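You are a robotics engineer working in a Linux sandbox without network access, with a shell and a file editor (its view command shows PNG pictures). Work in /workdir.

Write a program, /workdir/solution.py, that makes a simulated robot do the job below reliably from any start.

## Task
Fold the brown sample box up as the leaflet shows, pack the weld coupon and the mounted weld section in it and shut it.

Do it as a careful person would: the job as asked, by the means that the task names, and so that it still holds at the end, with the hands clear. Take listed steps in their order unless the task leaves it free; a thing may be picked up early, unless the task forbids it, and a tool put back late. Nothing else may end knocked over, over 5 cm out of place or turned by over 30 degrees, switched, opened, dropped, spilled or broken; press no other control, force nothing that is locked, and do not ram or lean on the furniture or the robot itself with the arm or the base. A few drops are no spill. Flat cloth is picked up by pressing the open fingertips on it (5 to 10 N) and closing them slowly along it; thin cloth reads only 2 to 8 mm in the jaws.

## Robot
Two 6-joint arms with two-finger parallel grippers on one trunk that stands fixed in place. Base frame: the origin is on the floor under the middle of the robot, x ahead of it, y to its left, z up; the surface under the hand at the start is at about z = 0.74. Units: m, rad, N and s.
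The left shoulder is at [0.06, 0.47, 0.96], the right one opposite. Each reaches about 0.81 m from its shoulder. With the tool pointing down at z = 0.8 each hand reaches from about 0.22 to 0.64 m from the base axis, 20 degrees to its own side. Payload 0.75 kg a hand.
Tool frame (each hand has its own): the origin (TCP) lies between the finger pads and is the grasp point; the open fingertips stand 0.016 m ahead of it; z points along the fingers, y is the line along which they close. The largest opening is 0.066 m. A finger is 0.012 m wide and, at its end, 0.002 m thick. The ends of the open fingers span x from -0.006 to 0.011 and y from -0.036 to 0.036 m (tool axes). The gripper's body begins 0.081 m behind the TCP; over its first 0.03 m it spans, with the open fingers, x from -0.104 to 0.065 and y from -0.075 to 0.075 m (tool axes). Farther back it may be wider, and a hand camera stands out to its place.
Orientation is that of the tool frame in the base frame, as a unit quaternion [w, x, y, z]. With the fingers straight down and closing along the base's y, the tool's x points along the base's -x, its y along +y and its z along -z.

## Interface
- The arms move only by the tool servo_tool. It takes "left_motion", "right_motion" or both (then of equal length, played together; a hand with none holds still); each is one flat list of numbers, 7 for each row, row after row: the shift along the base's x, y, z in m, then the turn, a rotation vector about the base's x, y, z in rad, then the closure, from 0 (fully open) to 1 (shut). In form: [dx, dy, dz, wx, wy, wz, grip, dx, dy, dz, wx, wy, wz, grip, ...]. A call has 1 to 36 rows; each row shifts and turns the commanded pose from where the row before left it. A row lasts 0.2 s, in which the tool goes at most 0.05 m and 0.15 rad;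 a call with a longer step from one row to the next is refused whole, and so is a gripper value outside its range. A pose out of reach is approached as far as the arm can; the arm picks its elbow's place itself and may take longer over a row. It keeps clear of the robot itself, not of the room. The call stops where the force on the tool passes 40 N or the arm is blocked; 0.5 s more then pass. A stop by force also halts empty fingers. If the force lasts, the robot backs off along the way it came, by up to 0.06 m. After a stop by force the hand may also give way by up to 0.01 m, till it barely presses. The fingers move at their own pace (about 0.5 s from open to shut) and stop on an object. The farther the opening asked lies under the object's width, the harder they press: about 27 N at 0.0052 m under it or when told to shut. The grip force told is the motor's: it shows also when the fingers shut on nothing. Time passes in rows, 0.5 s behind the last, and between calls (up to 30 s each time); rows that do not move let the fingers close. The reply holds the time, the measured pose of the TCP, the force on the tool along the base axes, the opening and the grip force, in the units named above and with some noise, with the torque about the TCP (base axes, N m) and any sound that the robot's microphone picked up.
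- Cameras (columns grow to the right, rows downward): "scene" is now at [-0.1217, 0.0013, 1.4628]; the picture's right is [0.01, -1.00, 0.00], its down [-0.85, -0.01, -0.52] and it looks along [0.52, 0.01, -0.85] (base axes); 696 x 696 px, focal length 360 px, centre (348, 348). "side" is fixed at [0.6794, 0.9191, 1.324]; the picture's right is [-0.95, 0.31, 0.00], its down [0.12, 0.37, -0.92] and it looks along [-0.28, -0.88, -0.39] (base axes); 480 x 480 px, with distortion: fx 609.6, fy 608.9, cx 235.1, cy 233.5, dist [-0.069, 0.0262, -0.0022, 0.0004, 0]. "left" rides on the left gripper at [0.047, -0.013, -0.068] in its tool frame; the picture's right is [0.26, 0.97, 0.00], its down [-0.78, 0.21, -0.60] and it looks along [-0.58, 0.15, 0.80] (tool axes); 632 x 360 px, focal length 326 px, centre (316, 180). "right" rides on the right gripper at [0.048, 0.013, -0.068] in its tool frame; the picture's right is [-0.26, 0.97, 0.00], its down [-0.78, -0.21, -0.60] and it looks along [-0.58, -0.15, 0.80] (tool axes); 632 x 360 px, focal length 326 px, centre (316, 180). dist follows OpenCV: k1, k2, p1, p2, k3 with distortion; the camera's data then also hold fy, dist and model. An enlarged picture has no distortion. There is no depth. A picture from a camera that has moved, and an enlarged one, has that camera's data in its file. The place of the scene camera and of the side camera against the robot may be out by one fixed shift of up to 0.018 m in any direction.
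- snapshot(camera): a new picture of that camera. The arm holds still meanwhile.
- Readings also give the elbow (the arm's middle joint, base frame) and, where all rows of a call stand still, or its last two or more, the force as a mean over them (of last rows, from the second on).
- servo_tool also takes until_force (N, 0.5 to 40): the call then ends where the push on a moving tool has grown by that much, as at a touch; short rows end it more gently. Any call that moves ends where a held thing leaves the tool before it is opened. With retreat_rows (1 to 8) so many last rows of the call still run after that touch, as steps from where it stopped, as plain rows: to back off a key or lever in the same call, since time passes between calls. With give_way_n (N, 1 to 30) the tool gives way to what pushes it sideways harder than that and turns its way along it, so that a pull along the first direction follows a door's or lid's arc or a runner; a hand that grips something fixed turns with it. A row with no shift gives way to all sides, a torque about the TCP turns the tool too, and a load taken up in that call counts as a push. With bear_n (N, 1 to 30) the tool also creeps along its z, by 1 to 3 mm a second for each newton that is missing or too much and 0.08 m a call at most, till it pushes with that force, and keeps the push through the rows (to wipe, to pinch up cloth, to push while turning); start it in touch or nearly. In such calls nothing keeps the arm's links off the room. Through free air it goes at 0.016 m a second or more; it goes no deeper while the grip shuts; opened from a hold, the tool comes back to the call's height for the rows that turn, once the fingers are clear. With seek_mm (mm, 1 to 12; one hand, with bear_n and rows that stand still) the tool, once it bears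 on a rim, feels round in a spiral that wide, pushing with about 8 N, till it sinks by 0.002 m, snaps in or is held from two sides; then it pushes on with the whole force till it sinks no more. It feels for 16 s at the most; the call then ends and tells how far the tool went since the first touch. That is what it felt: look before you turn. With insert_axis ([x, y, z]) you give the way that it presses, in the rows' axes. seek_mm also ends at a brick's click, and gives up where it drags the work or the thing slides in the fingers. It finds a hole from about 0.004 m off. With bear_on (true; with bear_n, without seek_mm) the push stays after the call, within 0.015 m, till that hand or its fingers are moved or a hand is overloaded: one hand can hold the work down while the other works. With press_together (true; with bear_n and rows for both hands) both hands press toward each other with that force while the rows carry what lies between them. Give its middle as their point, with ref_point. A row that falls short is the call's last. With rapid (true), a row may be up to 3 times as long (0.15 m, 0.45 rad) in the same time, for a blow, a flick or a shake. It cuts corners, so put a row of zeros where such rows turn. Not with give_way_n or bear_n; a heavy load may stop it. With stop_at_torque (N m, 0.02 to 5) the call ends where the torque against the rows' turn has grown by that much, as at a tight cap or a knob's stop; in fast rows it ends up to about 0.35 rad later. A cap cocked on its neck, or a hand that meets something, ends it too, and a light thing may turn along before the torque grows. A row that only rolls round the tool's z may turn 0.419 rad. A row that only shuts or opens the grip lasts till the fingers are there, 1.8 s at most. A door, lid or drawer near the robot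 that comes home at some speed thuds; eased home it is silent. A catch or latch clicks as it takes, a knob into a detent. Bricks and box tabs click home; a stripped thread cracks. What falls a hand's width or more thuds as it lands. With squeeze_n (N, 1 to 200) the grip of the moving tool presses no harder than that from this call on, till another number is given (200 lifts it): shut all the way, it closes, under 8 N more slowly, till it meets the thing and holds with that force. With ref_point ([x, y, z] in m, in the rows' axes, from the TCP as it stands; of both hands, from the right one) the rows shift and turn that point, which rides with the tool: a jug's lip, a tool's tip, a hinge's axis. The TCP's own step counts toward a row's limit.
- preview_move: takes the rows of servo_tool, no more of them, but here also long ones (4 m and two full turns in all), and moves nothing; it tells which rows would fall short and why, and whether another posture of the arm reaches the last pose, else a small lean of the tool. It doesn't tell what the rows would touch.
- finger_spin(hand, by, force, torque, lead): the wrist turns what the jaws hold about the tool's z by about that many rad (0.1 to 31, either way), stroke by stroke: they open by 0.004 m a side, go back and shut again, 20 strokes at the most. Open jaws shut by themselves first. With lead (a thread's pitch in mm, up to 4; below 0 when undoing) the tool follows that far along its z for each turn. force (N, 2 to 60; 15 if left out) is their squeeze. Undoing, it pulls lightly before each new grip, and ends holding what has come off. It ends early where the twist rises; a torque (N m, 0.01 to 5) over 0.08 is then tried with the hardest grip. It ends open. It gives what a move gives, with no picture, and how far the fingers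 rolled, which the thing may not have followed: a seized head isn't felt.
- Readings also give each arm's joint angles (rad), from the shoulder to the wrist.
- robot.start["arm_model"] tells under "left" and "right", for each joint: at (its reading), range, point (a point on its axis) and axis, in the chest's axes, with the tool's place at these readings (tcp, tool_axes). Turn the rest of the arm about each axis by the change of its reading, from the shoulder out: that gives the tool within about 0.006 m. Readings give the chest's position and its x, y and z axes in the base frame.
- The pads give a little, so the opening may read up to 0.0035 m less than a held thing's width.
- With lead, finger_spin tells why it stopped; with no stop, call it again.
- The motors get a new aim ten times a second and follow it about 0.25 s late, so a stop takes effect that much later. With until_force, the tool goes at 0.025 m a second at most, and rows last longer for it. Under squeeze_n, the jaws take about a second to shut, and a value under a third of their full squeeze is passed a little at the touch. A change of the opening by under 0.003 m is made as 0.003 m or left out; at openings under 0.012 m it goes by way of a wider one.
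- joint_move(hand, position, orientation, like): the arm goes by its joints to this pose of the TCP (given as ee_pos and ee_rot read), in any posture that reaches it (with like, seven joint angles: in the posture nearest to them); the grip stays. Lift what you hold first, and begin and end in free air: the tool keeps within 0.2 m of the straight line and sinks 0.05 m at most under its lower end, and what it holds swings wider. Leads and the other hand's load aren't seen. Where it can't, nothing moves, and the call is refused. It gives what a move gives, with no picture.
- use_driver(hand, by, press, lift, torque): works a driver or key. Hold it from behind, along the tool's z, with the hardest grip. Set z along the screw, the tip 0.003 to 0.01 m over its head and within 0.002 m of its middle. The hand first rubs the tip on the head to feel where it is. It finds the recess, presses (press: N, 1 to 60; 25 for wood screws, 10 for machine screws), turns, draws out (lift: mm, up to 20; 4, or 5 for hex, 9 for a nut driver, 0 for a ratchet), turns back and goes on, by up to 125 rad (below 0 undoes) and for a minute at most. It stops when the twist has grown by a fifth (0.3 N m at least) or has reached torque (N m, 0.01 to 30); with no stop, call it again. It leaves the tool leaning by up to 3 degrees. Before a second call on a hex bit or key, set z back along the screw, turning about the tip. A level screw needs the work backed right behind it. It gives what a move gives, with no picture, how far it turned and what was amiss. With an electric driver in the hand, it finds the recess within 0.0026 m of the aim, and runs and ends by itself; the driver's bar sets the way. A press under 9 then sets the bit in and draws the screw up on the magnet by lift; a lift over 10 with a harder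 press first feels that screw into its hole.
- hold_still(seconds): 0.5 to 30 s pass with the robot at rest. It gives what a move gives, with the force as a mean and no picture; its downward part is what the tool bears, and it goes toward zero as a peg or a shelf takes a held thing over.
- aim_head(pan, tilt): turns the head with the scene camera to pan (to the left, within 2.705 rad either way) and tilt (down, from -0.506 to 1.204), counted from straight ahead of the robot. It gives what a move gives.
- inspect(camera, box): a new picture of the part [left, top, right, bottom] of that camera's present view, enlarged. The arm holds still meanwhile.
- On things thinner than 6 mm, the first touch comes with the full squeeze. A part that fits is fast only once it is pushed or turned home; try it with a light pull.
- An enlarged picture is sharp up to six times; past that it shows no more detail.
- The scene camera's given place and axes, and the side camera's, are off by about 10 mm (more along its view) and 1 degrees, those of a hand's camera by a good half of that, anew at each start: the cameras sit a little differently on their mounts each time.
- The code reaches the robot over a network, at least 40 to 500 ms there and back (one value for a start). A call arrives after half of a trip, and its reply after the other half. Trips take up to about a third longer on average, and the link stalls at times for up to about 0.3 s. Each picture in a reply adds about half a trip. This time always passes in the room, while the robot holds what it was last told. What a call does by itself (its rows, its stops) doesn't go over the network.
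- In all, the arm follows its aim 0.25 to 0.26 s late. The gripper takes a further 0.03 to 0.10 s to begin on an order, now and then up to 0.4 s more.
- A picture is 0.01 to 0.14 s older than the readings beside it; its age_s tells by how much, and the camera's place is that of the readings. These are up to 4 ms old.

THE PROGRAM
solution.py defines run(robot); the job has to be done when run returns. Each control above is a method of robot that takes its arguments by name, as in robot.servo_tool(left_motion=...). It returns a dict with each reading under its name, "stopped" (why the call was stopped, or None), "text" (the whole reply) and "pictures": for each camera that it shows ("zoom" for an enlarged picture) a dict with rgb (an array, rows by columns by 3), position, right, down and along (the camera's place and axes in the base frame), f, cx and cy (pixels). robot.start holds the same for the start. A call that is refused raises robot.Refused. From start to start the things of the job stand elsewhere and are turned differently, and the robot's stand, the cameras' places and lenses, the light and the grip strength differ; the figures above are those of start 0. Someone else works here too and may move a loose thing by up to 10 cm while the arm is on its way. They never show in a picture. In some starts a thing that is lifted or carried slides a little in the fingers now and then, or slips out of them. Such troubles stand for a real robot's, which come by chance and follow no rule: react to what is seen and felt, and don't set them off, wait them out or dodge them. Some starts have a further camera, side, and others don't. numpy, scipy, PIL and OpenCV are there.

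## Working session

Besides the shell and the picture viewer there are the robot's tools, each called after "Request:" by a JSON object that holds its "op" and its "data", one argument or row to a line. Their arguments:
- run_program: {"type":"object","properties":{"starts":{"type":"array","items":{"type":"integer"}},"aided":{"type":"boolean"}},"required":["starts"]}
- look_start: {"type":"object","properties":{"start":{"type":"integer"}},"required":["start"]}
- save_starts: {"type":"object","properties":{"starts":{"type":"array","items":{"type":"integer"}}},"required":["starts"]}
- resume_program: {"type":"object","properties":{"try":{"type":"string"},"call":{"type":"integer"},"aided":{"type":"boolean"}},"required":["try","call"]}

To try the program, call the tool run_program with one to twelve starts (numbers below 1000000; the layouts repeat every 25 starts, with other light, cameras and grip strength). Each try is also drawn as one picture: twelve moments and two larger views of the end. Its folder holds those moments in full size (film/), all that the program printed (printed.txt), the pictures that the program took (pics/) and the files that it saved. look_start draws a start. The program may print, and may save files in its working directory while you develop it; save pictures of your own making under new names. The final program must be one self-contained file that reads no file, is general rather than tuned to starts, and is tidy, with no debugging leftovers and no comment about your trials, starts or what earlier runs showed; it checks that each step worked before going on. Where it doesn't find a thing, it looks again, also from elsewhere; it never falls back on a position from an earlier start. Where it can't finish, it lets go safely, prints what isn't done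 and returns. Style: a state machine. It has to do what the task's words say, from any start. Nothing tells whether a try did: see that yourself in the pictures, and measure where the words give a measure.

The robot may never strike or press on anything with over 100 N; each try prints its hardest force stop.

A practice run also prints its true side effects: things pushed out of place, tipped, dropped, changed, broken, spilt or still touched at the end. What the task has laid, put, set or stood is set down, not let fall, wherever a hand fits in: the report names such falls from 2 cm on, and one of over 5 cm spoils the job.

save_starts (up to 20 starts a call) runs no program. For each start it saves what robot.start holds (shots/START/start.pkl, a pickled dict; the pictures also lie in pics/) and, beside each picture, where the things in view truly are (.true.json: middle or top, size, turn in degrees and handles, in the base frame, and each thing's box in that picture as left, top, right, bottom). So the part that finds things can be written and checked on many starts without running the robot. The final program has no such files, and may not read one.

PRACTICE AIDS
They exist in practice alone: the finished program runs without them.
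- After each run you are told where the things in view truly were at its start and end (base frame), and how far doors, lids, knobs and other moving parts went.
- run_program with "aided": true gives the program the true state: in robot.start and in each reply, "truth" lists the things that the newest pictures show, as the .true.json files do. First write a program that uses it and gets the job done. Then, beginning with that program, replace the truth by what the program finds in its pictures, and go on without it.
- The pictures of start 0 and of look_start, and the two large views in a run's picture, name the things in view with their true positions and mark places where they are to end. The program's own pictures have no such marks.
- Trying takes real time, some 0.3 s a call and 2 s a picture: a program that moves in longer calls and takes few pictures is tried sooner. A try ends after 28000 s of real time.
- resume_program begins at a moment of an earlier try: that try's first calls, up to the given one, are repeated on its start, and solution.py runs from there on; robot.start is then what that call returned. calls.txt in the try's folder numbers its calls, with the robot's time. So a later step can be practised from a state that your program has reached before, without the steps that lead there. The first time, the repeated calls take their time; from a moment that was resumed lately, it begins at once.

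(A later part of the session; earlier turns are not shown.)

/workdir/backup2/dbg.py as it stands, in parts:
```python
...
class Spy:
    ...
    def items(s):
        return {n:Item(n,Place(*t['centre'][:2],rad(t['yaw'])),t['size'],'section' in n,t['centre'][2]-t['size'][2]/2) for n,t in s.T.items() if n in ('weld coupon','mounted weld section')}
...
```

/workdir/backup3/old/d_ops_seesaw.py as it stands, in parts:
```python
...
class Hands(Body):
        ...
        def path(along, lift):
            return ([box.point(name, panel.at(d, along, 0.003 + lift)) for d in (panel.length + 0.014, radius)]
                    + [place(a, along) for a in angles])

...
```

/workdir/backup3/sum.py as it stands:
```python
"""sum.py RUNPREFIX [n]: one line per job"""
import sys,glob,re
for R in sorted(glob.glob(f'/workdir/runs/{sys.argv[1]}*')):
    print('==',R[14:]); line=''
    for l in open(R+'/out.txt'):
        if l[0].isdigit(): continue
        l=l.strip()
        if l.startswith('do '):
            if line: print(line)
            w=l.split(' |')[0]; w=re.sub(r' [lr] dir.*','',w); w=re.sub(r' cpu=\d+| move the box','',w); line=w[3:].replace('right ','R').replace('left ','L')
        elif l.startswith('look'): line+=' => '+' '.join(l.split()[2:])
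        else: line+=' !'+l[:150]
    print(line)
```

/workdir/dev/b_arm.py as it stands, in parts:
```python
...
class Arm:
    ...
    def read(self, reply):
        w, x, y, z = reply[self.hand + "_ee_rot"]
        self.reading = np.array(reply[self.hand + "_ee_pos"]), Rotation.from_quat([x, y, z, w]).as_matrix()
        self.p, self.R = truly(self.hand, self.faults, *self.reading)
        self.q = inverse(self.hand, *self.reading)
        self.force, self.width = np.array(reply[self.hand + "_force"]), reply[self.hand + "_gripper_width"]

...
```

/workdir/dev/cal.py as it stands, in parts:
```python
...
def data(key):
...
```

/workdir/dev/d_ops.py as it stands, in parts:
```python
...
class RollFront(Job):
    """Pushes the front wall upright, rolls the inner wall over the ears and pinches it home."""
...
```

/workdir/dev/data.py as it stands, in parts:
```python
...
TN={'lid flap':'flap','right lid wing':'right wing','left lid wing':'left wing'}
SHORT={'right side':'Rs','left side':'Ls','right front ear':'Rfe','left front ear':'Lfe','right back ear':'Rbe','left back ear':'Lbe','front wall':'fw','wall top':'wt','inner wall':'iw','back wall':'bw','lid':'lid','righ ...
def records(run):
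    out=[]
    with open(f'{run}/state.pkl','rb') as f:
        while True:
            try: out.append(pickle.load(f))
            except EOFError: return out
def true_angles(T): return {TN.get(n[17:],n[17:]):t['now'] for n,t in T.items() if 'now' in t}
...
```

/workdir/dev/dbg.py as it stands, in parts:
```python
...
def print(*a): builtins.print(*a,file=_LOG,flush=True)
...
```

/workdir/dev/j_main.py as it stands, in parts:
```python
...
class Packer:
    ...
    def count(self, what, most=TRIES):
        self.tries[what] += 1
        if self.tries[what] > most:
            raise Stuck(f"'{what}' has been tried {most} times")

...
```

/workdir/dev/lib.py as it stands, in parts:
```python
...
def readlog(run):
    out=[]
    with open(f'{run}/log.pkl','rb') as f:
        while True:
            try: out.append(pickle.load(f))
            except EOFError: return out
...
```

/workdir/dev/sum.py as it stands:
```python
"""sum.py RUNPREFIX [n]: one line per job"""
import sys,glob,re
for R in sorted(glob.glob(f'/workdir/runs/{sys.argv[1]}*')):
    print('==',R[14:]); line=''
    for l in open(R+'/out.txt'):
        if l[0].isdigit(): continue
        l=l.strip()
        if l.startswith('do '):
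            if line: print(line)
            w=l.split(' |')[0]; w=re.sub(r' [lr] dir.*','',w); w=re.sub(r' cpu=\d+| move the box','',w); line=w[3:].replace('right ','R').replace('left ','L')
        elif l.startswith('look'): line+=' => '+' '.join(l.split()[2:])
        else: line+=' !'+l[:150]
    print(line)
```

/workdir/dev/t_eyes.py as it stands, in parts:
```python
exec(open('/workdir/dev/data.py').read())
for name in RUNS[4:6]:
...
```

```bash
cd /workdir; grep -A56 "do 425 " runs/056_start9/out.txt | cut -c1-210; python3 dev/sum.py 056_start2 | cut -c1-170
```

```text
  do 425 t=874 cpu=98 RollFront inner wall 1.0 (512,-34,166)  l dir180 tilt14 q[-34 44 72 6 51 -23] | r dir-90 tilt30 q[34 49 79 36 35 21] |
426 travel l[17 -177 155] e[-3 0 1] F[7 -2 0] w56 | r[2 51 106] e[2 1 3] F[3 2 1]  
428 touch r[3 52 12] e[3 2 1] F[5 4 2]  
429 settle r[0 49 12] e[0 -1 0] F[4 4 1]  
430 touch r[-2 47 8] e[-2 -3 2] F[4 4 2]  
431 touch r[-2 47 6] e[-2 -3 3] F[3 2 2]  
432 touch r[-2 46 4] e[-2 -4 4] F[1 1 3]  
433 touch r[-3 46 4] e[-3 -4 7] F[5 6 7] lid=19.5 box=(508,-22,167.0,0) 
434 press r[-3 47 3] e[-3 -3 -1] F[-1 -4 20] fw=43.8 box=(507,-22,167.0,0) 
435 press r[-3 47 3] e[-3 -3 -1] F[-5 -7 21]  
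436 perform l[18 -176 55] e[-2 1 2] F[-1 1 3] w56  
437 settle l[21 -177 49] e[1 0 -4] F[-2 1 2] w56  
438 perform l[18 -80 84] e[-2 3 4] F[5 -5 1] w56 fw=90.6 wt=7.1 Lfe=91.0 iw=6.1 Rfe=91.1 box=(508,-23,167.0,0) 
439 perform l[20 -67 76] e[0 11 10] F[3 -6 6] w55 Ls=79.7 fw=94.1 wt=15.4 Lfe=118.9 iw=11.6 Rfe=117.2 
440 perform l[21 -64 62] e[1 4 0] F[6 -8 9] w55 Ls=70.4 fw=103.3 wt=17.5 Lfe=144.9 Rs=72.1 iw=7.1 Rfe=151.1 
441 perform l[21 -56 55] e[1 1 -3] F[2 -6 10] w55 Ls=67.7 fw=105.8 wt=46.8 Lfe=148.7 Rs=69.1 iw=8.6 Rfe=152.7 box=(508,-24,167.0,0) 
442 perform l[21 -51 43] e[1 0 -2] F[4 -4 11] w56 Ls=65.9 fw=107.0 wt=91.3 Lfe=166.8 Rs=68.1 iw=5.5 Rfe=167.6 box=(507,-24,167.0,0) 
443 perform l[32 -28 30] e[12 8 -10] F[6 -6 8] w37 wt=101.9 Lfe=169.3 iw=7.2 Rfe=169.6 Rbe=-11.4 
444 perform l[27 -32 21] e[7 4 -7] F[0 0 8] w33 fw=106.0 wt=118.8 Lfe=171.6 Rfe=171.8 
445 perform l[25 -60 20] e[5 11 14] F[14 -6 29] w33 | r[-3 48 2] e[-3 -2 -1] F[-3 -6 17] wt=120.3 
446 perform l[25 -61 20] e[5 10 14] F[3 -3 8] w32 fw=104.0 wt=123.4 iw=5.9 box=(508,-24,167.0,0) stopped in row 4 (left hand): the force on the tool passed its limit at 40 N (the readings are from after the sto
inner wall: stopped in row 4 (left hand): the force on the tool passed its limit at 40 N (the readings are from after the stop); the commanded pose is now the measured one
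447 give_up l[23 -61 21] e[-1 0 1] F[4 -3 -1] fw=72.7 wt=69.3 Lfe=102.1 Rs=70.5 iw=1.4 Rfe=102.3 
448 let_go l[20 -59 95] e[-3 2 4] F[0 0 -3] fw=61.0 
449 let_go r[-3 49 18] e[1 1 -6] F[-3 -4 -4] box=(508,-25,167.0,0) 
450 leave l[19 -58 127] e[-4 3 7] F[-1 0 -3] | r[-2 50 117] e[1 2 -3] F[-1 0 -4]  
451 travel l[338 -381 279] e[-7 4 5] F[-3 1 1] | r[148 435 269] e[1 2 -5] F[-3 -1 1]  
452 home l[340 -379 277] e[-5 6 3] F[1 0 1] | r[147 433 268] e[0 0 -6] F[-1 0 2]  
  look 454 (512,-37,166)  fw=61 wt=69 Rs=69 Rfe=107 Ls=66 Lfe=112 | err(-0,1,-0.1) Lfe:112/102 Rfe:107/102
  do 454 t=925 cpu=103 RollFront inner wall 1.0 (512,-37,166)  l dir180 tilt14 q[-39 48 63 7 56 -27] | r dir-90 tilt30 q[34 48 79 36 34 21] |
455 travel l[23 -131 160] e[3 -4 3] F[8 -3 0] w56 | r[1 52 105] e[1 2 1] F[4 4 1]  
457 touch r[2 51 11] e[2 1 0] F[2 2 2]  
458 settle r[0 50 11] e[0 0 -1] F[2 2 2]  
459 touch r[0 50 7] e[0 0 1] F[5 3 3]  
460 touch r[0 49 5] e[0 -1 2] F[2 5 2]  
461 touch r[-1 48 4] e[-1 -2 4] F[3 5 4] lid=20.5 box=(509,-24,167.0,0) 
462 press r[-2 48 3] e[-2 -2 -1] F[-4 -5 18]  
463 press r[-2 48 3] e[-2 -2 -1] F[-3 -5 24]  
464 perform l[20 -128 59] e[0 -2 3] F[-2 1 2] w56  
465 settle l[20 -129 56] e[0 -2 -1] F[0 -1 2] w56 box=(509,-24,166.0,0) 
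466 perform l[23 -64 58] e[3 6 3] F[8 -5 2] w55 Ls=72.4 fw=93.3 wt=68.0 Lfe=126.0 Rs=75.9 Rfe=121.7 
467 perform l[32 -54 68] e[12 23 2] F[-7 4 -3] w56 fw=83.7 wt=70.9 Lfe=108.7 Rfe=104.6 
468 perform l[32 -50 61] e[12 18 -1] F[5 -5 4] w56 Ls=78.2 fw=85.8 wt=79.0 Lfe=118.6 Rs=80.8 Rfe=112.2 
469 perform l[31 -43 55] e[11 14 -3] F[10 -5 7] w55 Ls=84.0 fw=92.0 wt=80.1 Lfe=129.8 Rs=85.3 iw=3.3 Rfe=121.6 
470 perform l[26 -41 54] e[6 10 9] F[18 -8 21] w55 Ls=85.7 wt=77.8 Lfe=130.8 Rs=86.2 iw=9.1 box=(509,-25,166.0,0) 
471 perform l[23 -35 49] e[3 1 9] F[23 -13 25] w39 Ls=91.7 fw=89.3 wt=87.7 Lfe=132.5 Rs=90.4 iw=7.2 Rfe=115.2 box=(511,-27,166.0,0) 
472 perform l[17 -35 51] e[-3 2 23] F[3 -3 1] w39 Ls=90.8 fw=85.8 wt=91.6 Lfe=128.3 iw=5.2 Rfe=109.4 box=(515,-30,165.0,0) stopped in row 4 (left hand): the force on the tool passed its limit at 43 N (the readi
inner wall: stopped in row 4 (left hand): the force on the tool passed its limit at 43 N (the readings are from after the stop); the commanded pose is now the measured one
473 give_up l[17 -36 51] e[0 -1 0] F[-4 3 2] fw=89.1 wt=89.4 Lfe=127.1 Rs=89.5 iw=3.2 
474 let_go l[19 -36 115] e[2 0 -6] F[-3 2 -3] Ls=81.0 fw=61.0 wt=69.2 Lfe=101.9 Rs=87.6 iw=1.4 Rfe=102.0 
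475 let_go r[-5 54 17] e[2 2 -6] F[-3 -3 -4]  
476 leave l[18 -35 117] e[2 0 -4] F[-1 1 -2] | r[-6 52 114] e[1 0 -6] F[-1 0 -3]  
477 travel l[352 -354 269] e[2 0 -5] F[-3 0 1] | r[144 435 270] e[2 2 -4] F[-4 -2 1]  
478 home l[352 -352 268] e[2 2 -6] F[0 1 2] | r[142 434 271] e[0 1 -3] F[0 1 1]  
  look 480 (519,-43,164)  Rs=85 Rfe=103 Ls=82 Lfe=102 | err(-0,1,-0.1) 
  do 480 t=974 cpu=110 RollFront inner wall 1.5 (519,-43,164)  l dir180 tilt28 q[-40 47 69 17 39 -34] | r dir-90 tilt30 q[33 48 80 36 34 23] |
481 travel l[-1 -127 156] e[-1 -1 0] F[7 -3 1] w56 | r[3 48 102] e[3 -2 -1] F[3 4 1]  
== 056_start20
 !calibrated 63 (374,-138,128) (378,-140,128) [[-1.0, 0.0, 0.24], [-0.71, 0.7, 0.16], [0.7, 0.71, -0.78]] [[[0.72, -0.1], [0.47, -0.43]]] => (374,-138,128) | err(-0,-0,0.
67 t=129 Drag 3.8 (374,-138,128) ->(374,12,178) => (378,-12,163) | err(0,0,0.1)
81 t=169 Drag 0.4 (378,-12,163) ->(374,12,178) => (375,16,173) | err(1,0,-0.0)
96 t=204 RaiseLid lid 0.2 (375,16,173)  => (374,18,173) lid=23 | err(1,-0,-0.2)
127 t=260 Drag 3.4 (374,18,173) ->(454,-102,153) => (433,-73,165) | err(0,-0,-0.2)
142 t=296 Drag 0.3 (433,-73,165) ->(474,-132,143) => (447,-107,157) | err(-0,0,-0.2)
158 t=336 Drag 0.3 (447,-107,157) ->(474,-132,143) => (452,-112,154) | err(0,-0,0.1)
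174 t=375 Drag 0.3 (452,-112,154) ->(474,-132,143) => (457,-118,151) | err(-0,0,-0.2)
189 t=414 Drag 0.3 (457,-118,151) ->(474,-132,143) => (463,-119,149) | err(0,-0,-0.1)
205 t=452 Drag 0.3 (463,-119,149) ->(474,-132,143) => (470,-123,147) | err(0,0,-0.3)
221 t=490 FoldOver Rside 1.3 (470,-123,147)  => (473,-124,147) Rs=83 Rfe=-13 Rbe=-13 | err(-0,0,-0.2)
261 t=570 Transfer mounted weld section 2.1 (473,-124,147)  => (473,-124,147) | err(-0,0,-0.2) !item 280 mounted weld section (659,325,0)  err 6mm -0d tilt 0
280 t=612 Transfer weld coupon 1.9 (473,-124,147)  => (473,-124,147) | err(-0,0,-0.2) !item 298 weld coupon (661,206,158)  err 5mm 2d tilt 0
298 t=651 Carry 0.0 (473,-124,147) ->(393,56,217) => (390,58,217) Rs=80 | err(1,-0,-0.2)
309 t=680 FoldOver Lside 1.2 (390,58,217)  => (389,57,216) Ls=92 Lfe=-16 Lbe=-18 | err(1,-0,-0.4)
348 t=761 FoldEar Lfront ear 0.7 (389,57,216)  => (389,58,217) Lfe=90 | err(0,-0,-0.2)
367 t=806 Carry 0.0 (389,58,217) ->(449,88,157) => (448,86,157) Rs=77 | err(0,0,-0.2)
377 t=833 FoldEar Rfront ear 0.8 (448,86,157)  => (445,85,158) Rs=86 Rfe=94 | err(1,1,-0.3) Rfe:94/90
396 t=878 Carry 0.0 (445,85,158) ->(445,25,158) => (445,26,157) | err(0,1,-0.2) Rfe:94/90
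406 t=901 FoldOver front wall 0.5 (445,26,157)  => (446,24,157) fw=48 | err(0,0,-0.3) Rfe:94/90
444 t=969 RollFront inner wall 0.4 (446,24,157)  => (447,22,156) fw=90 wt=90 iw=90 Rs=90 Rfe=90 Lfe=90 | err(1,1,-0.2)
475 t=1030 Carry 0.0 (447,22,156) ->(407,-8,166) => (409,-6,166) | err(1,-0,-0.3)
486 t=1056 FoldEar Lback ear 0.6 (409,-6,166)  => (409,-8,165) Lbe=87 | err(0,0,-0.3)
506 t=1107 Carry 0.4 (409,-8,165) ->(469,22,35) => (465,27,35) | err(-2,-1,-0.1)
518 t=1142 FoldEar Rback ear 0.8 (465,27,35)  => (467,28,36) Rbe=85 | err(-2,-0,-0.0)
536 t=1184 Carry 0.3 (467,28,36) ->(567,-2,86) => (566,-3,85) | err(-1,1,0.0)
547 t=1212 FoldOver Lwing 0.6 (566,-3,85)  => (564,-3,85) lid=18 Lw=97 | err(-1,2,-0.3)
582 t=1280 Carry 0.2 (564,-3,85) ->(564,-93,65) => (564,-97,65) | err(-1,0,-0.1)
594 t=1313 FoldOver Rwing 0.8 (564,-97,65)  => (563,-97,66) Rw=95 | err(-1,0,0.0)
630 t=1380 Carry 0.0 (563,-97,66) ->(463,-187,6) => (460,-189,6) | err(-1,-1,0.2) Lw:92/97
643 t=1412 FoldOver flap 0.9 (460,-189,6)  => (456,-189,4) fl=72 | err(-0,-1,0.0) Lw:92/96
681 t=1478 Carry 0.0 (456,-189,4) ->(456,-159,14) => (453,-157,14) | err(-0,-1,0.1) Lw:92/96
692 t=1507 CreaseBack back wall 3.3 (453,-157,14)  => (451,-154,15) bw=18 lid=24 | err(-1,-0,-0.0) Lw:92/96
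714 t=1559 Carry 0.0 (451,-154,15) ->(351,-4,325) => (353,-7,325) fl=72 Rbe=87 Lbe=89 | err(0,0,-0.2)
725 t=1593 Transfer mounted weld section 0.3 (353,-7,325)  !mounted weld section: stopped in row 11 (left hand): the held thing left the tool; the commanded pose is now t
```

```bash
cd /workdir; grep -A12 "do 316 " runs/056_start9/out.txt | cut -c1-170; grep -A11 "do 346 " runs/056_start9/out.txt | cut -c1-170;  grep -A12 "do 377 " runs/056_start9/out.txt | cut -c1-170; cat > dev/t_roll.py <<'EOF'
exec(open('/workdir/dev/data.py').read())
import re
for run in sorted(glob.glob('/workdir/runs/0[45]*')):
    if not os.path.exists(run+'/out.txt'): continue
    txt=open(run+'/out.txt').read(); L=None
    ms=list(re.finditer(r'do (\d+) .*RollFront.*',txt))
    for m in ms[:1]:
        n=int(m[1]); L=readlog(run); T={}; A=[]
        for d in L[:n+32]:
            for t in d.get('truth',[]): T[t['name']]=t
            A.append(true_angles(T))
        a=A[n]; B=A[n:]; seg=txt[m.start():]; seg=seg[:seg.index('  look')] if '  look' in seg else seg
        if 'front wall' not in a: continue
        print(run[14:],len(ms),' '.join(f"{SHORT[k]}={a[k]:.0f}" for k in ('right side','left side','right front ear','left front ear','front wall')),'| peak fw',max(b['front wall'] for b in B),'min side',min(b['right side'] for b in B),min(b['left side'] for b in B),'clicks',seg.count('click'),'end',B[-1]['wall top'],B[-1]['inner wall'])
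EOF
python3 dev/t_roll.py
```

```text
  do 316 t=641 cpu=70 Carry move the box 0.2 (528,-62,115) ->(488,-32,135) r dir-57 tilt18 q[29 44 78 12 43 -2] |
317 travel r[-97 41 127] e[-1 1 -2] F[0 6 1] w40  
319 pinch r[-94 43 30] e[2 3 1] F[-1 -1 2] w40  
320 settle r[-96 43 27] e[1 3 -2] F[0 3 3] w40  
321 pinch r[-95 43 27] e[1 3 -2] F[0 1 4]  
322 perform r[-61 28 31] e[-1 -1 0] F[0 7 2] bw=-1.1 box=(488,-21,136.0,1) 
323 perform r[-60 27 32] e[0 -1 1] F[-1 7 2] w40 lid=19.7 box=(488,-21,136.0,0) 
324 leave r[-97 39 122] e[-1 -1 2] F[-1 -1 -2] w40  
325 travel r[-119 430 275] e[-2 -2 1] F[-2 -2 1] w40  
  look 327 (493,-32,135)   | err(-1,0,-0.2) 
  do 327 t=666 cpu=73 FoldEar right front ear 0.8 (493,-32,135)  l dir-109 tilt10 q[-41 52 62 11 63 -104] | r dir-60 tilt15 q[37 47 77 13 45 135] |
328 travel l[102 -116 128] e[-1 0 1] F[7 1 0] w33 | r[-44 62 106] e[1 2 2] F[1 6 1]  
330 touch r[-44 60 15] e[1 0 3] F[0 -1 2]  
  do 346 t=710 cpu=78 Carry move the box 0.0 (494,-30,135) ->(474,30,215) l dir180 tilt5 q[-46 51 62 0 61 89] |
347 travel l[95 -39 129] e[1 1 0] F[9 0 0] w40  
349 pinch l[93 -39 29] e[-1 1 -1] F[0 0 2] w40  
350 pinch l[94 -39 28] e[-1 1 -1] F[1 0 3] Rs=84.9 
351 perform l[113 57 32] e[1 0 1] F[9 -2 0] bw=-1.1 Rs=83.7 box=(468,42,-144.0,1) 
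352 perform l[113 58 32] e[1 0 1] F[9 -1 1] w40 box=(468,41,-144.0,0) 
353 leave l[94 -40 121] e[0 0 1] F[0 3 -3] w40  
354 travel l[-56 -438 272] e[-1 1 -2] F[-3 2 2] w40  
  look 356 (472,31,215)  Rs=81 Rfe=88 | err(1,-1,-0.4) 
  item 357 weld coupon (435,-516,134)  err 407mm -55d tilt 0
  do 357 t=735 cpu=82 FoldEar left front ear 0.5 (472,31,215)  l dir-45 tilt14 q[-32 56 54 -5 83 25] | r dir-120 tilt15 q[46 57 56 13 57 123] |
358 travel l[-97 -118 128] e[-1 -1 0] F[3 -9 -1] w33 | r[47 18 105] e[2 -2 1] F[6 0 0]  
  do 377 t=780 cpu=89 Carry move the box 0.0 (471,30,216) ->(511,-30,166) r dir180 tilt9 q[50 44 76 -3 51 -74] |
378 travel r[101 33 129] e[5 -7 0] F[6 1 0] w40  
380 pinch r[100 35 31] e[4 -5 1] F[-1 -1 2] w40  
381 settle r[99 41 27] e[3 1 -2] F[4 1 1] w40  
382 pinch r[97 41 27] e[1 1 -2] F[1 0 2] Rs=81.0 box=(464,40,-143.0,0) 
383 perform r[94 30 32] e[-2 6 1] F[6 2 1] Rs=79.5 box=(511,-22,167.0,1) 
384 settle r[94 28 31] e[-1 4 0] F[5 2 2] box=(509,-21,166.0,1) 
385 perform r[93 26 31] e[-2 2 0] F[-1 0 1] w40 box=(509,-21,166.0,0) 
386 leave r[96 42 121] e[0 2 1] F[0 -1 -4] w40  
387 travel r[143 439 274] e[2 0 0] F[-2 -1 1] w40  
  look 389 (514,-33,165)  Rs=77 | err(-1,1,-0.1) 
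  item 390 weld coupon (664,-180,10)  err 1mm 1d tilt 0
  do 390 t=809 cpu=94 FoldOver front wall 0.5 (514,-33,165)  l dir105 tilt50 q[-19 56 69 -62 55 29] | r dir-90 tilt15 q[26 32 100 18 39 87] |
048_start14 1 Rs=87 Ls=84 Rfe=89 Lfe=88 fw=45 | peak fw 91.1 min side 86.6 84.1 clicks 0 end 75.3 103.6
048_start2 6 Rs=87 Ls=86 Rfe=92 Lfe=89 fw=46 | peak fw 90.7 min side 86.8 86.4 clicks 0 end 52.0 5.4
048_start7 1 Rs=86 Ls=87 Rfe=90 Lfe=90 fw=44 | peak fw 90.7 min side 86.2 86.6 clicks 0 end 76.6 102.3
053_start15 1 Rs=86 Ls=87 Rfe=89 Lfe=88 fw=46 | peak fw 90.6 min side 85.5 87.0 clicks 0 end 78.5 100.5
053_start17 1 Rs=85 Ls=87 Rfe=90 Lfe=90 fw=46 | peak fw 90.8 min side 85.2 86.7 clicks 2 end 79.5 99.5
053_start22 1 Rs=87 Ls=86 Rfe=91 Lfe=92 fw=45 | peak fw 91.1 min side 86.3 85.3 clicks 0 end 77.4 101.5
053_start5 1 Rs=87 Ls=86 Rfe=92 Lfe=88 fw=44 | peak fw 90.8 min side 86.6 85.6 clicks 0 end 76.6 102.3
056_start0 2 Rs=85 Ls=87 Rfe=90 Lfe=91 fw=44 | peak fw 91.4 min side 84.5 86.1 clicks 0 end 42.9 5.8
056_start11 2 Rs=84 Ls=86 Rfe=91 Lfe=89 fw=43 | peak fw 91.5 min side 84.0 85.4 clicks 0 end 39.4 7.6
056_start20 1 Rs=86 Ls=86 Rfe=90 Lfe=90 fw=46 | peak fw 90.8 min side 85.4 86.3 clicks 2 end 79.7 99.3
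056_start9 8 Rs=80 Ls=81 Rfe=88 Lfe=88 fw=44 | peak fw 107.0 min side 67.2 65.9 clicks 0 end 68.5 1.3
```

```bash
cd /workdir; cat > dev/t_ser.py <<'EOF'
exec(open('/workdir/dev/data.py').read())
run='/workdir/runs/'+sys.argv[1]; k={v:k for k,v in SHORT.items()}[sys.argv[2]]; T={}; last=0; out=[]
fits={r['n']:r for r in records(run) if r['what']=='fit'}
for n,d in enumerate(readlog(run)):
    for t in d.get('truth',[]): T[t['name']]=t
    a=true_angles(T).get(k,0)
    if abs(a-last)>0.7: out.append(f'{n}:{a:.0f}'); last=a
    if n in fits and a>20: out.append(f"[{fits[n]['angles'][k]:.0f}/{a:.0f}]")
print(' '.join(out[:int(sys.argv[3]) if len(sys.argv)>3 else 999]))
EOF
python3 dev/t_ser.py 056_start20 Rs 45; python3 dev/t_ser.py 056_start20 Ls 30; python3 dev/t_ser.py 056_start9 Rs 32;  python3 dev/t_ser.py 056_start9 Ls 30; grep -A38 "do 230 " runs/056_start9/out.txt | tail -22 | cut -c1-170
```

```text
238:2 239:3 241:13 243:24 244:41 245:54 246:80 247:99 248:121 249:139 250:144 251:145 253:146 254:87 [83/87] [83/87] [83/87] 303:84 304:82 [80/82] [80/82] [80/82] 371:80 [77/79] 388:76 389:84 391:87 [86/87] 400:86 [84/86] [83/86] 458:86 459:89 460:91 465:89 [90/89] [90/89] [90/89] [90/89] 528:90 529:88 [90/89] [90/89] [90/89] [90/89]
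238:2 326:3 327:5 328:16 330:25 331:41 332:63 333:90 334:110 335:125 336:139 337:144 338:146 339:147 340:149 341:88 [92/88] 359:92 360:86 [90/87] [89/87] [89/86] [89/86] [89/86] 459:89 460:91 466:90 [90/90] [90/90] 498:88
246:2 297:14 299:25 300:41 301:54 302:87 303:105 304:128 305:142 306:145 307:146 310:87 [85/87] [84/87] 338:84 339:81 341:87 [85/87] 350:85 351:84 [81/84] [81/84] 382:81 383:80 [77/80] [77/80] 440:72 441:69 442:68 443:67 447:70 [69/70]
246:2 247:4 248:6 249:11 251:14 252:44 253:56 254:72 255:100 256:106 257:124 258:132 259:135 261:136 262:81 [81/81] 275:79 [80/79] [80/79] [80/79] [80/79] [80/79] 368:80 369:84 371:81 [83/81] [82/81] [82/81] 439:80 440:70
248 touch l[26 0 6] e[-4 0 8] F[8 3 8] Ls=6.3 
249 press l[28 1 4] e[-2 1 -2] F[4 2 21] Ls=11.3 lid=20.2 box=(518,12,118.0,0) 
250 press l[28 0 4] e[-2 0 -2] F[-1 0 28]  
251 sweep r[-125 30 7] e[0 1 -6] F[-7 0 -8] Ls=14.0 
252 sweep r[-114 26 29] e[6 -2 4] F[-5 -4 -7] Ls=43.8 
253 sweep r[-107 27 34] e[3 -1 1] F[-4 -9 -8] Ls=55.7 
254 sweep r[-98 28 39] e[0 0 1] F[-5 -5 -4] Ls=72.0 
255 sweep r[-80 29 42] e[5 1 4] F[-5 -2 0] Ls=100.5 
256 sweep r[-80 32 27] e[-7 3 -6] F[-8 4 5] Ls=106.0 
257 sweep r[-75 28 21] e[-11 0 -3] F[-6 4 6] Ls=124.1 
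258 settle r[-72 27 21] e[-8 -1 -4] F[-8 6 3] Ls=132.0 
259 settle r[-68 26 23] e[-4 -2 -2] F[-8 3 4] Ls=134.7 
260 settle r[-67 26 24] e[-4 -2 -1] F[-8 1 3] Lfe=-1.7 Lbe=-1.7 
261 sweep  Ls=136.5 Lfe=-4.0 Lbe=-4.0 box=(518,13,118.0,0) 
262 sweep r[-95 28 39] e[13 0 5] F[0 0 2] Ls=80.8 Lfe=-1.3 Lbe=-1.3 
263 let_go r[-114 26 38] e[1 -2 -1] F[1 -3 -3]  
264 let_go l[28 2 25] e[0 1 1] F[-8 -4 -3] box=(516,14,118.0,0) 
265 leave r[-115 24 118] e[0 -4 -2] F[0 -1 -4] | l[28 -1 122] e[0 -1 2] F[-1 -1 -3]  
266 travel r[-297 419 272] e[0 -4 -2] F[-2 -4 2] | l[500 54 274] e[3 -2 0] F[-3 -3 1]  
267 home r[-296 419 272] e[1 -4 -2] F[-1 0 1]  
  look 269 (522,2,117)  lid=20 Ls=81 | err(-1,-1,-0.1) 
  do 269 t=547 cpu=60 Carry move the box 0.2 (522,2,117) ->(522,-58,117) r dir-60 tilt17 q[36 50 66 8 48 6] |
```

```bash
cd /workdir; for s in 0 11; do awk '/do .*RollFront/{on=1} on&&!/touch|travel|leave|let_go|settle|home/{print} /look/{on=0}' runs/056_start$s/out.txt | cut -c1-190; done
```

```text
  do 405 t=940 cpu=93 RollFront inner wall 0.3 (423,-24,181)  l dir0 tilt0 q[-39 33 90 0 56 -40] | r dir-90 tilt30 q[38 43 90 43 35 4] |
413 press r[-3 49 3] e[-3 -1 -1] F[-3 -2 20] box=(426,-23,-179.0,0) 
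414 press r[-3 49 3] e[-3 -1 -1] F[-3 -2 24]  
415 perform l[2 -176 55] e[2 0 0] F[-1 1 2] w56 box=(425,-23,-179.0,0) 
417 perform l[1 -79 81] e[1 4 1] F[5 -7 0] w56 fw=90.3 wt=6.9 iw=6.3 box=(426,-25,-180.0,0) 
418 perform l[2 -69 74] e[2 9 8] F[4 -7 7] w55 Rfe=94.2 Lfe=96.1 wt=18.4 iw=11.7 
419 perform l[2 -66 61] e[2 2 -1] F[4 -11 7] w55 Rfe=101.7 fw=91.3 Lfe=108.7 wt=41.8 
420 perform l[2 -62 54] e[2 -5 -4] F[7 -14 10] w54 Lfe=111.0 wt=67.5 iw=10.5 
421 perform l[-2 -58 51] e[-2 -7 6] F[14 -21 24] w53 wt=69.4 iw=18.8 box=(428,-27,179.0,0) 
422 perform l[-5 -43 50] e[-5 -7 10] F[-7 8 3] w34 Rfe=94.0 Rs=87.6 fw=88.0 Lfe=94.6 wt=80.4 iw=14.4 box=(430,-28,179.0,0) stopped in row 4 (left hand): the force on the tool passed its limi
inner wall: stopped in row 4 (left hand): the force on the tool passed its limit at 40 N (the readings are from after the stop); the commanded pose is now the measured one
423 give_up l[-5 -46 50] e[-1 -4 0] F[-1 1 1] Ls=87.7 Rfe=95.7 fw=90.7 Lfe=96.4 wt=79.0 iw=13.1 box=(430,-29,179.0,0) 
  look 430 (427,-29,179)  fw=55 wt=32 iw=13 | err(1,-0,-0.1) wt:32/43 iw:13/6
  do 430 t=990 cpu=99 RollFront inner wall 0.3 (427,-29,179)  l dir0 tilt0 q[-43 39 79 0 62 138] | r dir-90 tilt30 q[38 43 91 44 34 4] |
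439 press r[-3 48 3] e[-3 -2 -1] F[-1 -1 20] box=(432,-28,179.0,0) 
440 press r[-3 48 3] e[-3 -2 -1] F[1 -1 27]  
441 perform l[1 -130 62] e[1 1 1] F[-1 1 2] w56  
443 perform l[2 -71 61] e[2 4 1] F[6 -7 1] w56 fw=88.9 wt=47.9 
444 perform l[7 -66 67] e[7 12 1] F[-6 3 -2] w56 fw=87.1 wt=49.2 
445 perform l[8 -61 61] e[8 7 -1] F[4 -7 3] w56 fw=88.6 wt=61.3 iw=7.9 
446 perform l[8 -56 53] e[8 1 -5] F[7 -8 4] w56 Rfe=92.7 fw=90.6 Lfe=93.3 wt=73.4 iw=11.4 
447 perform l[4 -51 42] e[4 0 -3] F[5 -4 5] w56 Ls=89.5 Rs=89.5 wt=91.1 iw=15.2 
448 perform l[1 -39 36] e[1 -3 -4] F[8 -11 8] w37 Rfe=90.6 fw=88.2 Lfe=90.6 wt=97.5 iw=17.1 
449 perform l[0 -40 22] e[0 -3 -6] F[2 -3 2] w32 fw=89.4 iw=40.6 stopped in row 4 (left hand): the held thing left the tool; the commanded pose is now the measured one
450 perform l[0 -38 22] e[0 -1 -6] F[-1 2 3] w32 | r[-1 51 3] e[-1 1 -1] F[-8 -8 12] box=(430,-30,179.0,0) 
451 perform l[9 -67 2] e[9 4 -4] F[0 4 17] w29 | r[0 51 3] e[0 1 0] F[-5 -6 8] Rfe=89.6 Lfe=89.6 iw=57.3 
452 perform l[6 -75 2] e[6 3 -4] F[-3 5 0] w8 wt=71.2 iw=109.0 box=(431,-32,178.0,0) 
453 perform l[8 -73 2] e[8 5 -4] F[-4 8 -1] w13 iw=107.9 box=(430,-31,178.0,0) 
454 perform l[5 -77 2] e[5 1 -4] F[9 -10 2] w9 fw=90.5 wt=72.2 box=(431,-31,176.0,0) 
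455 perform l[6 -74 1] e[6 4 -5] F[-7 10 1] w13 box=(430,-30,177.0,0) 
456 perform l[2 -75 6] e[2 3 0] F[10 -13 6] w9 bw=1.5 wt=76.9 iw=103.4 box=(432,-32,176.0,1) 
457 perform l[6 -74 2] e[6 4 -4] F[-8 11 -4] w13 bw=-0.2 fw=89.5 wt=76.0 box=(429,-31,177.0,0) 
458 perform l[1 -75 9] e[1 3 3] F[8 -9 8] w10 bw=2.6 fw=90.6 wt=80.0 iw=100.5 box=(432,-33,175.0,2) heard: click, click
459 perform l[-3 -83 8] e[-3 -5 2] F[4 -6 8] w58 bw=0.1 lid=22.3 fw=89.5 iw=98.9 box=(433,-35,175.0,0) 
  look 466 (430,-35,175)  fw=90 wt=90 iw=90 Rs=90 Lfe=90 | err(1,0,0.2) 
  do 362 t=777 cpu=85 RollFront inner wall 0.3 (394,92,176)  l dir0 tilt0 q[-26 23 110 0 47 -23] | r dir-90 tilt30 q[51 52 73 31 34 32] |
370 press r[0 48 3] e[0 -2 0] F[4 5 25]  
371 press r[1 49 3] e[1 -1 0] F[2 3 22]  
372 perform l[-1 -178 53] e[-1 0 0] F[0 1 2] w56  
373 perform l[-1 -79 81] e[-1 3 1] F[1 -1 1] w56 iw=8.6 fw=87.1 wt=11.6 box=(393,90,176.0,0) 
374 perform l[-1 -71 72] e[-1 7 6] F[3 -6 8] w55 Rfe=93.7 iw=12.5 fw=90.8 wt=19.3 Lfe=95.7 
375 perform l[0 -66 62] e[0 2 0] F[2 -7 8] w55 Rfe=102.7 iw=13.8 wt=43.6 Lfe=108.1 
376 perform l[0 -62 55] e[0 -5 -3] F[5 -11 12] w55 wt=65.7 Lfe=110.6 
377 perform l[-1 -61 53] e[-1 -10 8] F[16 -19 30] w53 iw=22.2 wt=66.7 Lfe=109.5 box=(394,90,175.0,0) 
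378 perform l[-2 -54 52] e[-2 -18 12] F[-2 1 4] w43 Rs=86.6 iw=17.0 wt=73.2 Lfe=103.1 box=(395,89,175.0,0) stopped in row 3 (left hand): the force on the tool passed its limit at 44 N (the r
inner wall: stopped in row 3 (left hand): the force on the tool passed its limit at 44 N (the readings are from after the stop); the commanded pose is now the measured one
379 give_up l[-3 -55 52] e[-1 -2 0] F[-2 0 1] Rfe=98.2 iw=15.1 wt=74.4 Lfe=97.8 
  look 385 (398,91,175)  fw=53 wt=45 | err(0,-0,-0.1) iw:-0/8 wt:45/39
  do 385 t=819 cpu=90 RollFront inner wall 0.3 (398,91,175)  l dir0 tilt0 q[-32 26 103 0 51 -27] | r dir-90 tilt30 q[51 52 73 30 34 34] |
394 press r[-2 47 3] e[-2 -3 0] F[0 -1 20]  
395 press r[-2 47 3] e[-2 -3 0] F[-4 -5 24]  
396 perform l[1 -132 57] e[1 1 -2] F[0 0 2] w56  
398 perform l[2 -69 62] e[2 5 3] F[6 -5 2] w56 fw=90.6 wt=45.8 Lfe=91.3 
399 perform l[3 -66 69] e[3 12 3] F[-5 2 -1] w56 fw=86.8 Lfe=89.2 
400 perform l[4 -60 63] e[4 8 1] F[2 -4 2] w56 iw=10.1 fw=89.3 wt=56.1 Lfe=90.5 
401 perform l[4 -55 55] e[4 2 -3] F[5 -6 5] w56 Rfe=93.4 iw=14.4 Ls=87.5 fw=90.6 wt=70.0 Lfe=93.1 
402 perform l[2 -53 44] e[2 -2 -1] F[2 -2 7] w56 Rs=89.3 iw=17.1 Ls=89.3 wt=90.2 box=(396,89,175.0,0) 
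403 perform l[1 -37 37] e[1 -1 -3] F[2 -4 6] w36 Rs=90.2 Rfe=89.8 iw=18.6 Ls=90.2 fw=89.6 wt=97.1 Lfe=89.6 
404 perform l[-1 -38 27] e[-1 -1 -1] F[0 -2 9] w34 iw=33.9 wt=98.4 
405 perform l[5 -67 3] e[5 4 -3] F[2 2 17] w30 | r[-2 47 3] e[-2 -3 0] F[-1 -2 15] iw=55.8 
406 perform l[3 -77 3] e[3 1 -3] F[-1 2 -3] w8 iw=109.9 wt=70.3 box=(397,88,175.0,0) 
407 perform l[3 -74 2] e[3 4 -4] F[-6 7 -8] w14 iw=108.9 
408 perform l[3 -78 3] e[3 0 -3] F[8 -6 2] w9 fw=90.5 wt=71.6 box=(396,89,175.0,0) 
409 perform l[3 -74 2] e[3 4 -4] F[-8 7 -4] w14 iw=107.6 box=(397,89,175.0,0) 
410 perform l[2 -78 5] e[2 0 -1] F[8 -7 5] w9 iw=104.6 wt=75.7 box=(396,89,175.0,1) 
411 perform l[3 -74 3] e[3 4 -3] F[-9 8 -4] w14 fw=89.5 wt=74.4 box=(396,89,175.0,0) 
412 perform l[0 -78 8] e[0 0 2] F[9 -8 8] w10 bw=1.7 iw=101.1 fw=90.6 wt=79.3 box=(398,88,174.0,2) heard: click, click
413 perform l[-2 -80 8] e[-2 -2 2] F[-1 0 2] w60 bw=0.1 iw=99.8 fw=89.5 box=(398,88,174.0,0) 
  look 418 (399,88,174)  fw=90 wt=90 iw=90 Rs=90 Rfe=90 | err(1,-0,-0.2) 
```

```bash
cd /workdir; grep -A60 "do 725 " runs/056_start20/out.txt | cut -c1-250; ls runs/056_start20/pics | tail -8; cat runs/056_start20/printed.txt | tail -5
```

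```text
  do 725 t=1593 cpu=175 Transfer mounted weld section 0.3 (353,-7,325)  l dir5 tilt15 q[-12 58 53 -6 54 21] |
726 travel l[61 445 105] e[-2 -2 -3] F[-8 -4 0]  
728 perform l[62 446 10] e[0 -1 -1] F[1 0 2]  
729 perform l[60 446 3] e[-2 -1 -4] F[-5 -3 3] w38  
730 ferry l[84 341 92] e[39 308 22] F[1 0 0]  stopped in row 11 (left hand): the held thing left the tool; the commanded pose is now the measured one
mounted weld section: stopped in row 11 (left hand): the held thing left the tool; the commanded pose is now the measured one
731 let_go l[83 341 108] e[-1 0 -4] F[1 0 -3]  
732 leave l[83 341 116] e[-1 0 -4] F[0 1 -3]  
733 travel l[-313 303 271] e[1 0 -3] F[3 1 3]  
  look 735 (353,-7,325)   | err(0,0,-0.2) 
  item 739 mounted weld section (620,235,0)  err 5mm -0d tilt 41
cannot go on: the hands cannot reach the box for 'mounted weld section'
740 free l[-317 302 271] e[-4 -1 -1] F[2 1 0] w33 | r[164 -390 271] e[0 0 0] F[0 0 1] w39  
741 leave l[-317 302 271] e[-4 -1 -1] F[1 1 1] w33 | r[164 -390 271] e[0 0 0] F[0 1 0] w39  
742 travel l[-318 302 273] e[-4 -1 -1] F[0 1 -4] w33 | r[165 -389 274] e[0 0 0] F[1 2 -1] w39  
743 home l[-319 303 273] e[-5 0 -1] F[0 -1 1] w33  
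not done: pack the mounted weld section, pack the weld coupon, shut the box
796_zoom.json
796_zoom.png
797_zoom.json
797_zoom.png
798_zoom.json
798_zoom.png
799_zoom.json
799_zoom.png
```

```bash
cd /workdir/dev; wc -l *.py; cat /tmp/sim1.txt | tail -40; ps aux | grep python | head
```

```text
   355 a_geo.py
   186 b_arm.py
   116 base.py
   276 c_plan.py
    44 cal.py
   651 d_ops.py
    43 data.py
    71 dbg.py
    17 e13.py
    12 e14.py
     7 e15.py
   145 e_see.py
     8 ed.py
   177 f_room.py
    32 fake.py
    39 fing.py
   134 g_cal.py
   128 h_box.py
   161 i_eyes.py
   237 j_main.py
    47 kin.py
    34 lib.py
    32 mkres.py
    12 mont.py
    18 p1.py
    23 p2.py
    47 pnp.py
    31 scan.py
    13 sum.py
    22 t_box.py
    26 t_cal.py
     7 t_chg.py
    15 t_col.py
    12 t_eyes.py
    11 t_hov.py
    19 t_item.py
    27 t_mar.py
    44 t_plan.py
    14 t_roll.py
    19 t_room.py
     9 t_ser.py
     7 t_v.py
     9 t_v2.py
    17 t_v3.py
    30 t_vp.py
    14 tools.py
    12 top.py
    22 why.py
    34 x_cmp.py
    47 x_common.py
    20 x_fake.py
    18 x_resume.py
     8 x_tmp.py
    19 x_truth.py
  3578 total
0 41s PARK-cou:0.3 PARK-sec:0.9 D2(36,-10,168) D0(32,-1,190) lid:0.2 D2(45,-1,162) D1(51,-2,129) Rs:0.8 C0(52,1,67) Ls:0.9 C0(49,-5,46) Lfe:0.6 C0(40,-11,6) Rfe:0.4 fw:0.8 roll:0.3 C0(41,1,6) Rbe:0.6 C1(43,-2,155) C0(41,-5,166) Lbe:0.5 C0(51,4,126) Lw:0.6 C0(53,8,146) flap:0.7 C0(59,-1,99) Rw:0.8 C1(53,8,150) bw:2.9 sec:0.5 C0(47,13,149) cou:0.0 shut:0.4
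9 298s PARK-cou:2.3 D0(45,1,164) D0(47,4,164) lid:0.2 D3(51,-2,134) D1(53,-6,125) Rs:0.7 C0(43,-3,227) Ls:1.2 Lfe:1.4 Rfe:1.4 C0(43,-9,167) fw:0.5 roll:0.7 Lbe:0.5 C0(42,-3,226) Rbe:1.7 C0(33,-12,285) Lw:0.6 C0(35,-24,326) flap:0.8 C0(47,-24,47) Rw:0.8 C0(47,-18,27) bw:2.9 C0(43,-7,16) STUCK endless
20 80s D4(38,2,180) lid:0.2 PARK-sec:2.2 D4(50,-8,139) Rs:0.9 PARK-sec:1.7 PARK-cou:1.3 C0(54,8,108) Ls:1.4 C0(50,1,138) Rfe:0.6 C0(39,5,189) Lfe:0.4 C0(43,-4,169) fw:0.5 roll:0.5 Lbe:0.5 C0(41,5,209) Rbe:1.7 C0(47,11,161) flap:0.7 C0(51,8,120) Lw:0.6 C1(59,-1,110) Rw:1.1 C1(55,11,149) bw:2.9 sec:2.7 cou:0.6 C0(48,8,169) shut:0.0
17 55s D0(43,0,167) lid:0.3 PARK-cou:4.0 D2(35,-6,206) D3(33,-6,246) D4(37,-3,296) D2(42,0,300) Rs:1.3 PARK-sec:6.3 C0(40,-18,320) Ls:3.2 C0(40,-12,339) Rfe:0.4 C0(42,-9,20) Lfe:0.8 fw:1.9 roll:0.4 Lbe:1.9 C0(50,-0,40) Rbe:1.3 C0(56,0,109) Lw:0.6 C0(51,2,138) flap:0.8 C1(41,-21,28) Rw:1.1 bw:3.1 sec:0.2 C0(41,-6,337) cou:1.5 shut:0.1
14 33s D3(34,-1,196) lid:0.2 D4(43,-9,166) D1(48,-13,147) Rs:1.0 PARK-cou:0.5 C0(40,6,216) Ls:1.2 Lfe:0.5 C0(40,-3,335) Rfe:0.4 C0(38,-5,346) fw:0.5 roll:0.2 C0(40,0,6) Rbe:0.5 C0(42,-3,165) Lbe:0.5 C0(48,9,153) flap:0.7 Lw:1.3 C1(56,-6,104) Rw:1.1 C1(50,9,125) bw:2.9 sec:1.0 cou:0.3 C0(49,9,165) shut:0.0
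0 38s PARK-sec:1.2 PARK-cou:1.2 D1(43,-4,145) D0(44,5,168) lid:0.2 D1(48,-2,138) Rs:0.8 C0(55,4,78) Ls:1.1 C0(47,-2,39) Lfe:0.6 C0(39,-10,7) Rfe:0.4 fw:0.8 roll:0.3 C0(39,4,7) Rbe:0.5 C0(38,-5,178) Lbe:0.6 C0(46,10,159) flap:0.7 Lw:1.3 C0(60,1,97) Rw:0.8 C0(52,12,137) bw:2.9 sec:0.4 cou:0.0 C0(48,9,167) shut:0.0
9 247s PARK-cou:2.1 D0(45,-0,163) lid:0.4 D2(49,-6,141) D1(50,-9,133) Rs:0.8 C0(44,0,224) Ls:1.2 Lfe:0.9 Rfe:1.2 C0(42,-9,164) fw:0.5 roll:0.8 Lbe:0.6 C0(42,-3,232) Rbe:1.7 C0(34,-9,281) Lw:0.7 C0(34,-22,330) flap:0.8 C0(48,-22,50) Rw:0.8 C0(49,-16,41) bw:2.9 C0(46,-4,51) STUCK endless
20 74s D4(38,0,179) lid:0.2 D4(46,-12,150) D0(47,-12,140) Rs:1.1 PARK-sec:2.9 PARK-cou:1.6 C1(53,6,109) Ls:1.2 C0(49,3,151) Rfe:0.6 C0(41,5,191) Lfe:0.4 C0(42,-7,169) fw:0.5 roll:0.5 Lbe:0.5 C0(42,5,208) Rbe:1.7 C0(48,11,158) flap:0.7 Lw:1.6 C2(58,-4,110) Rw:1.0 C2(54,9,141) bw:2.9 sec:2.9 cou:0.6 C0(48,9,163) shut:0.0
17 64s D3(42,-0,178) lid:0.6 PARK-sec:5.6 PARK-cou:3.8 D3(32,-9,217) D4(29,-9,249) D4(37,-7,299) D1(40,-6,308) Rs:1.1 C0(39,-18,328) Ls:4.8 Rfe:1.6 C0(42,-12,16) Lfe:0.8 fw:1.6 roll:0.5 C0(40,-6,176) Lbe:0.5 C0(49,-0,47) Rbe:1.4 C0(57,-1,105) Lw:0.6 C0(55,8,146) flap:0.7 C1(49,-13,55) C0(44,-22,25) Rw:1.6 bw:3.3 sec:0.2 C0(48,-1,95) cou:1.5 C0(46,2,164) shut:0.0
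14 79s D4(36,-1,186) lid:0.2 D4(43,-10,167) D1(50,-13,147) Rs:0.8 PARK-cou:0.7 C0(38,2,219) Ls:1.1 Lfe:0.7 C0(38,-1,339) Rfe:0.4 fw:0.5 roll:0.2 C0(45,2,18) Rbe:1.0 C0(41,-7,167) Lbe:0.5 C0(49,5,138) Lw:0.6 flap:0.8 C1(59,-8,98) Rw:0.9 C0(53,-11,39) bw:2.9 C0(45,2,76) sec:1.3 cou:0.3 C0(45,2,17) shut:0.0
agent    12024  0.0  0.0   4320  2656 ?        S    08:18   0:00 grep python
```

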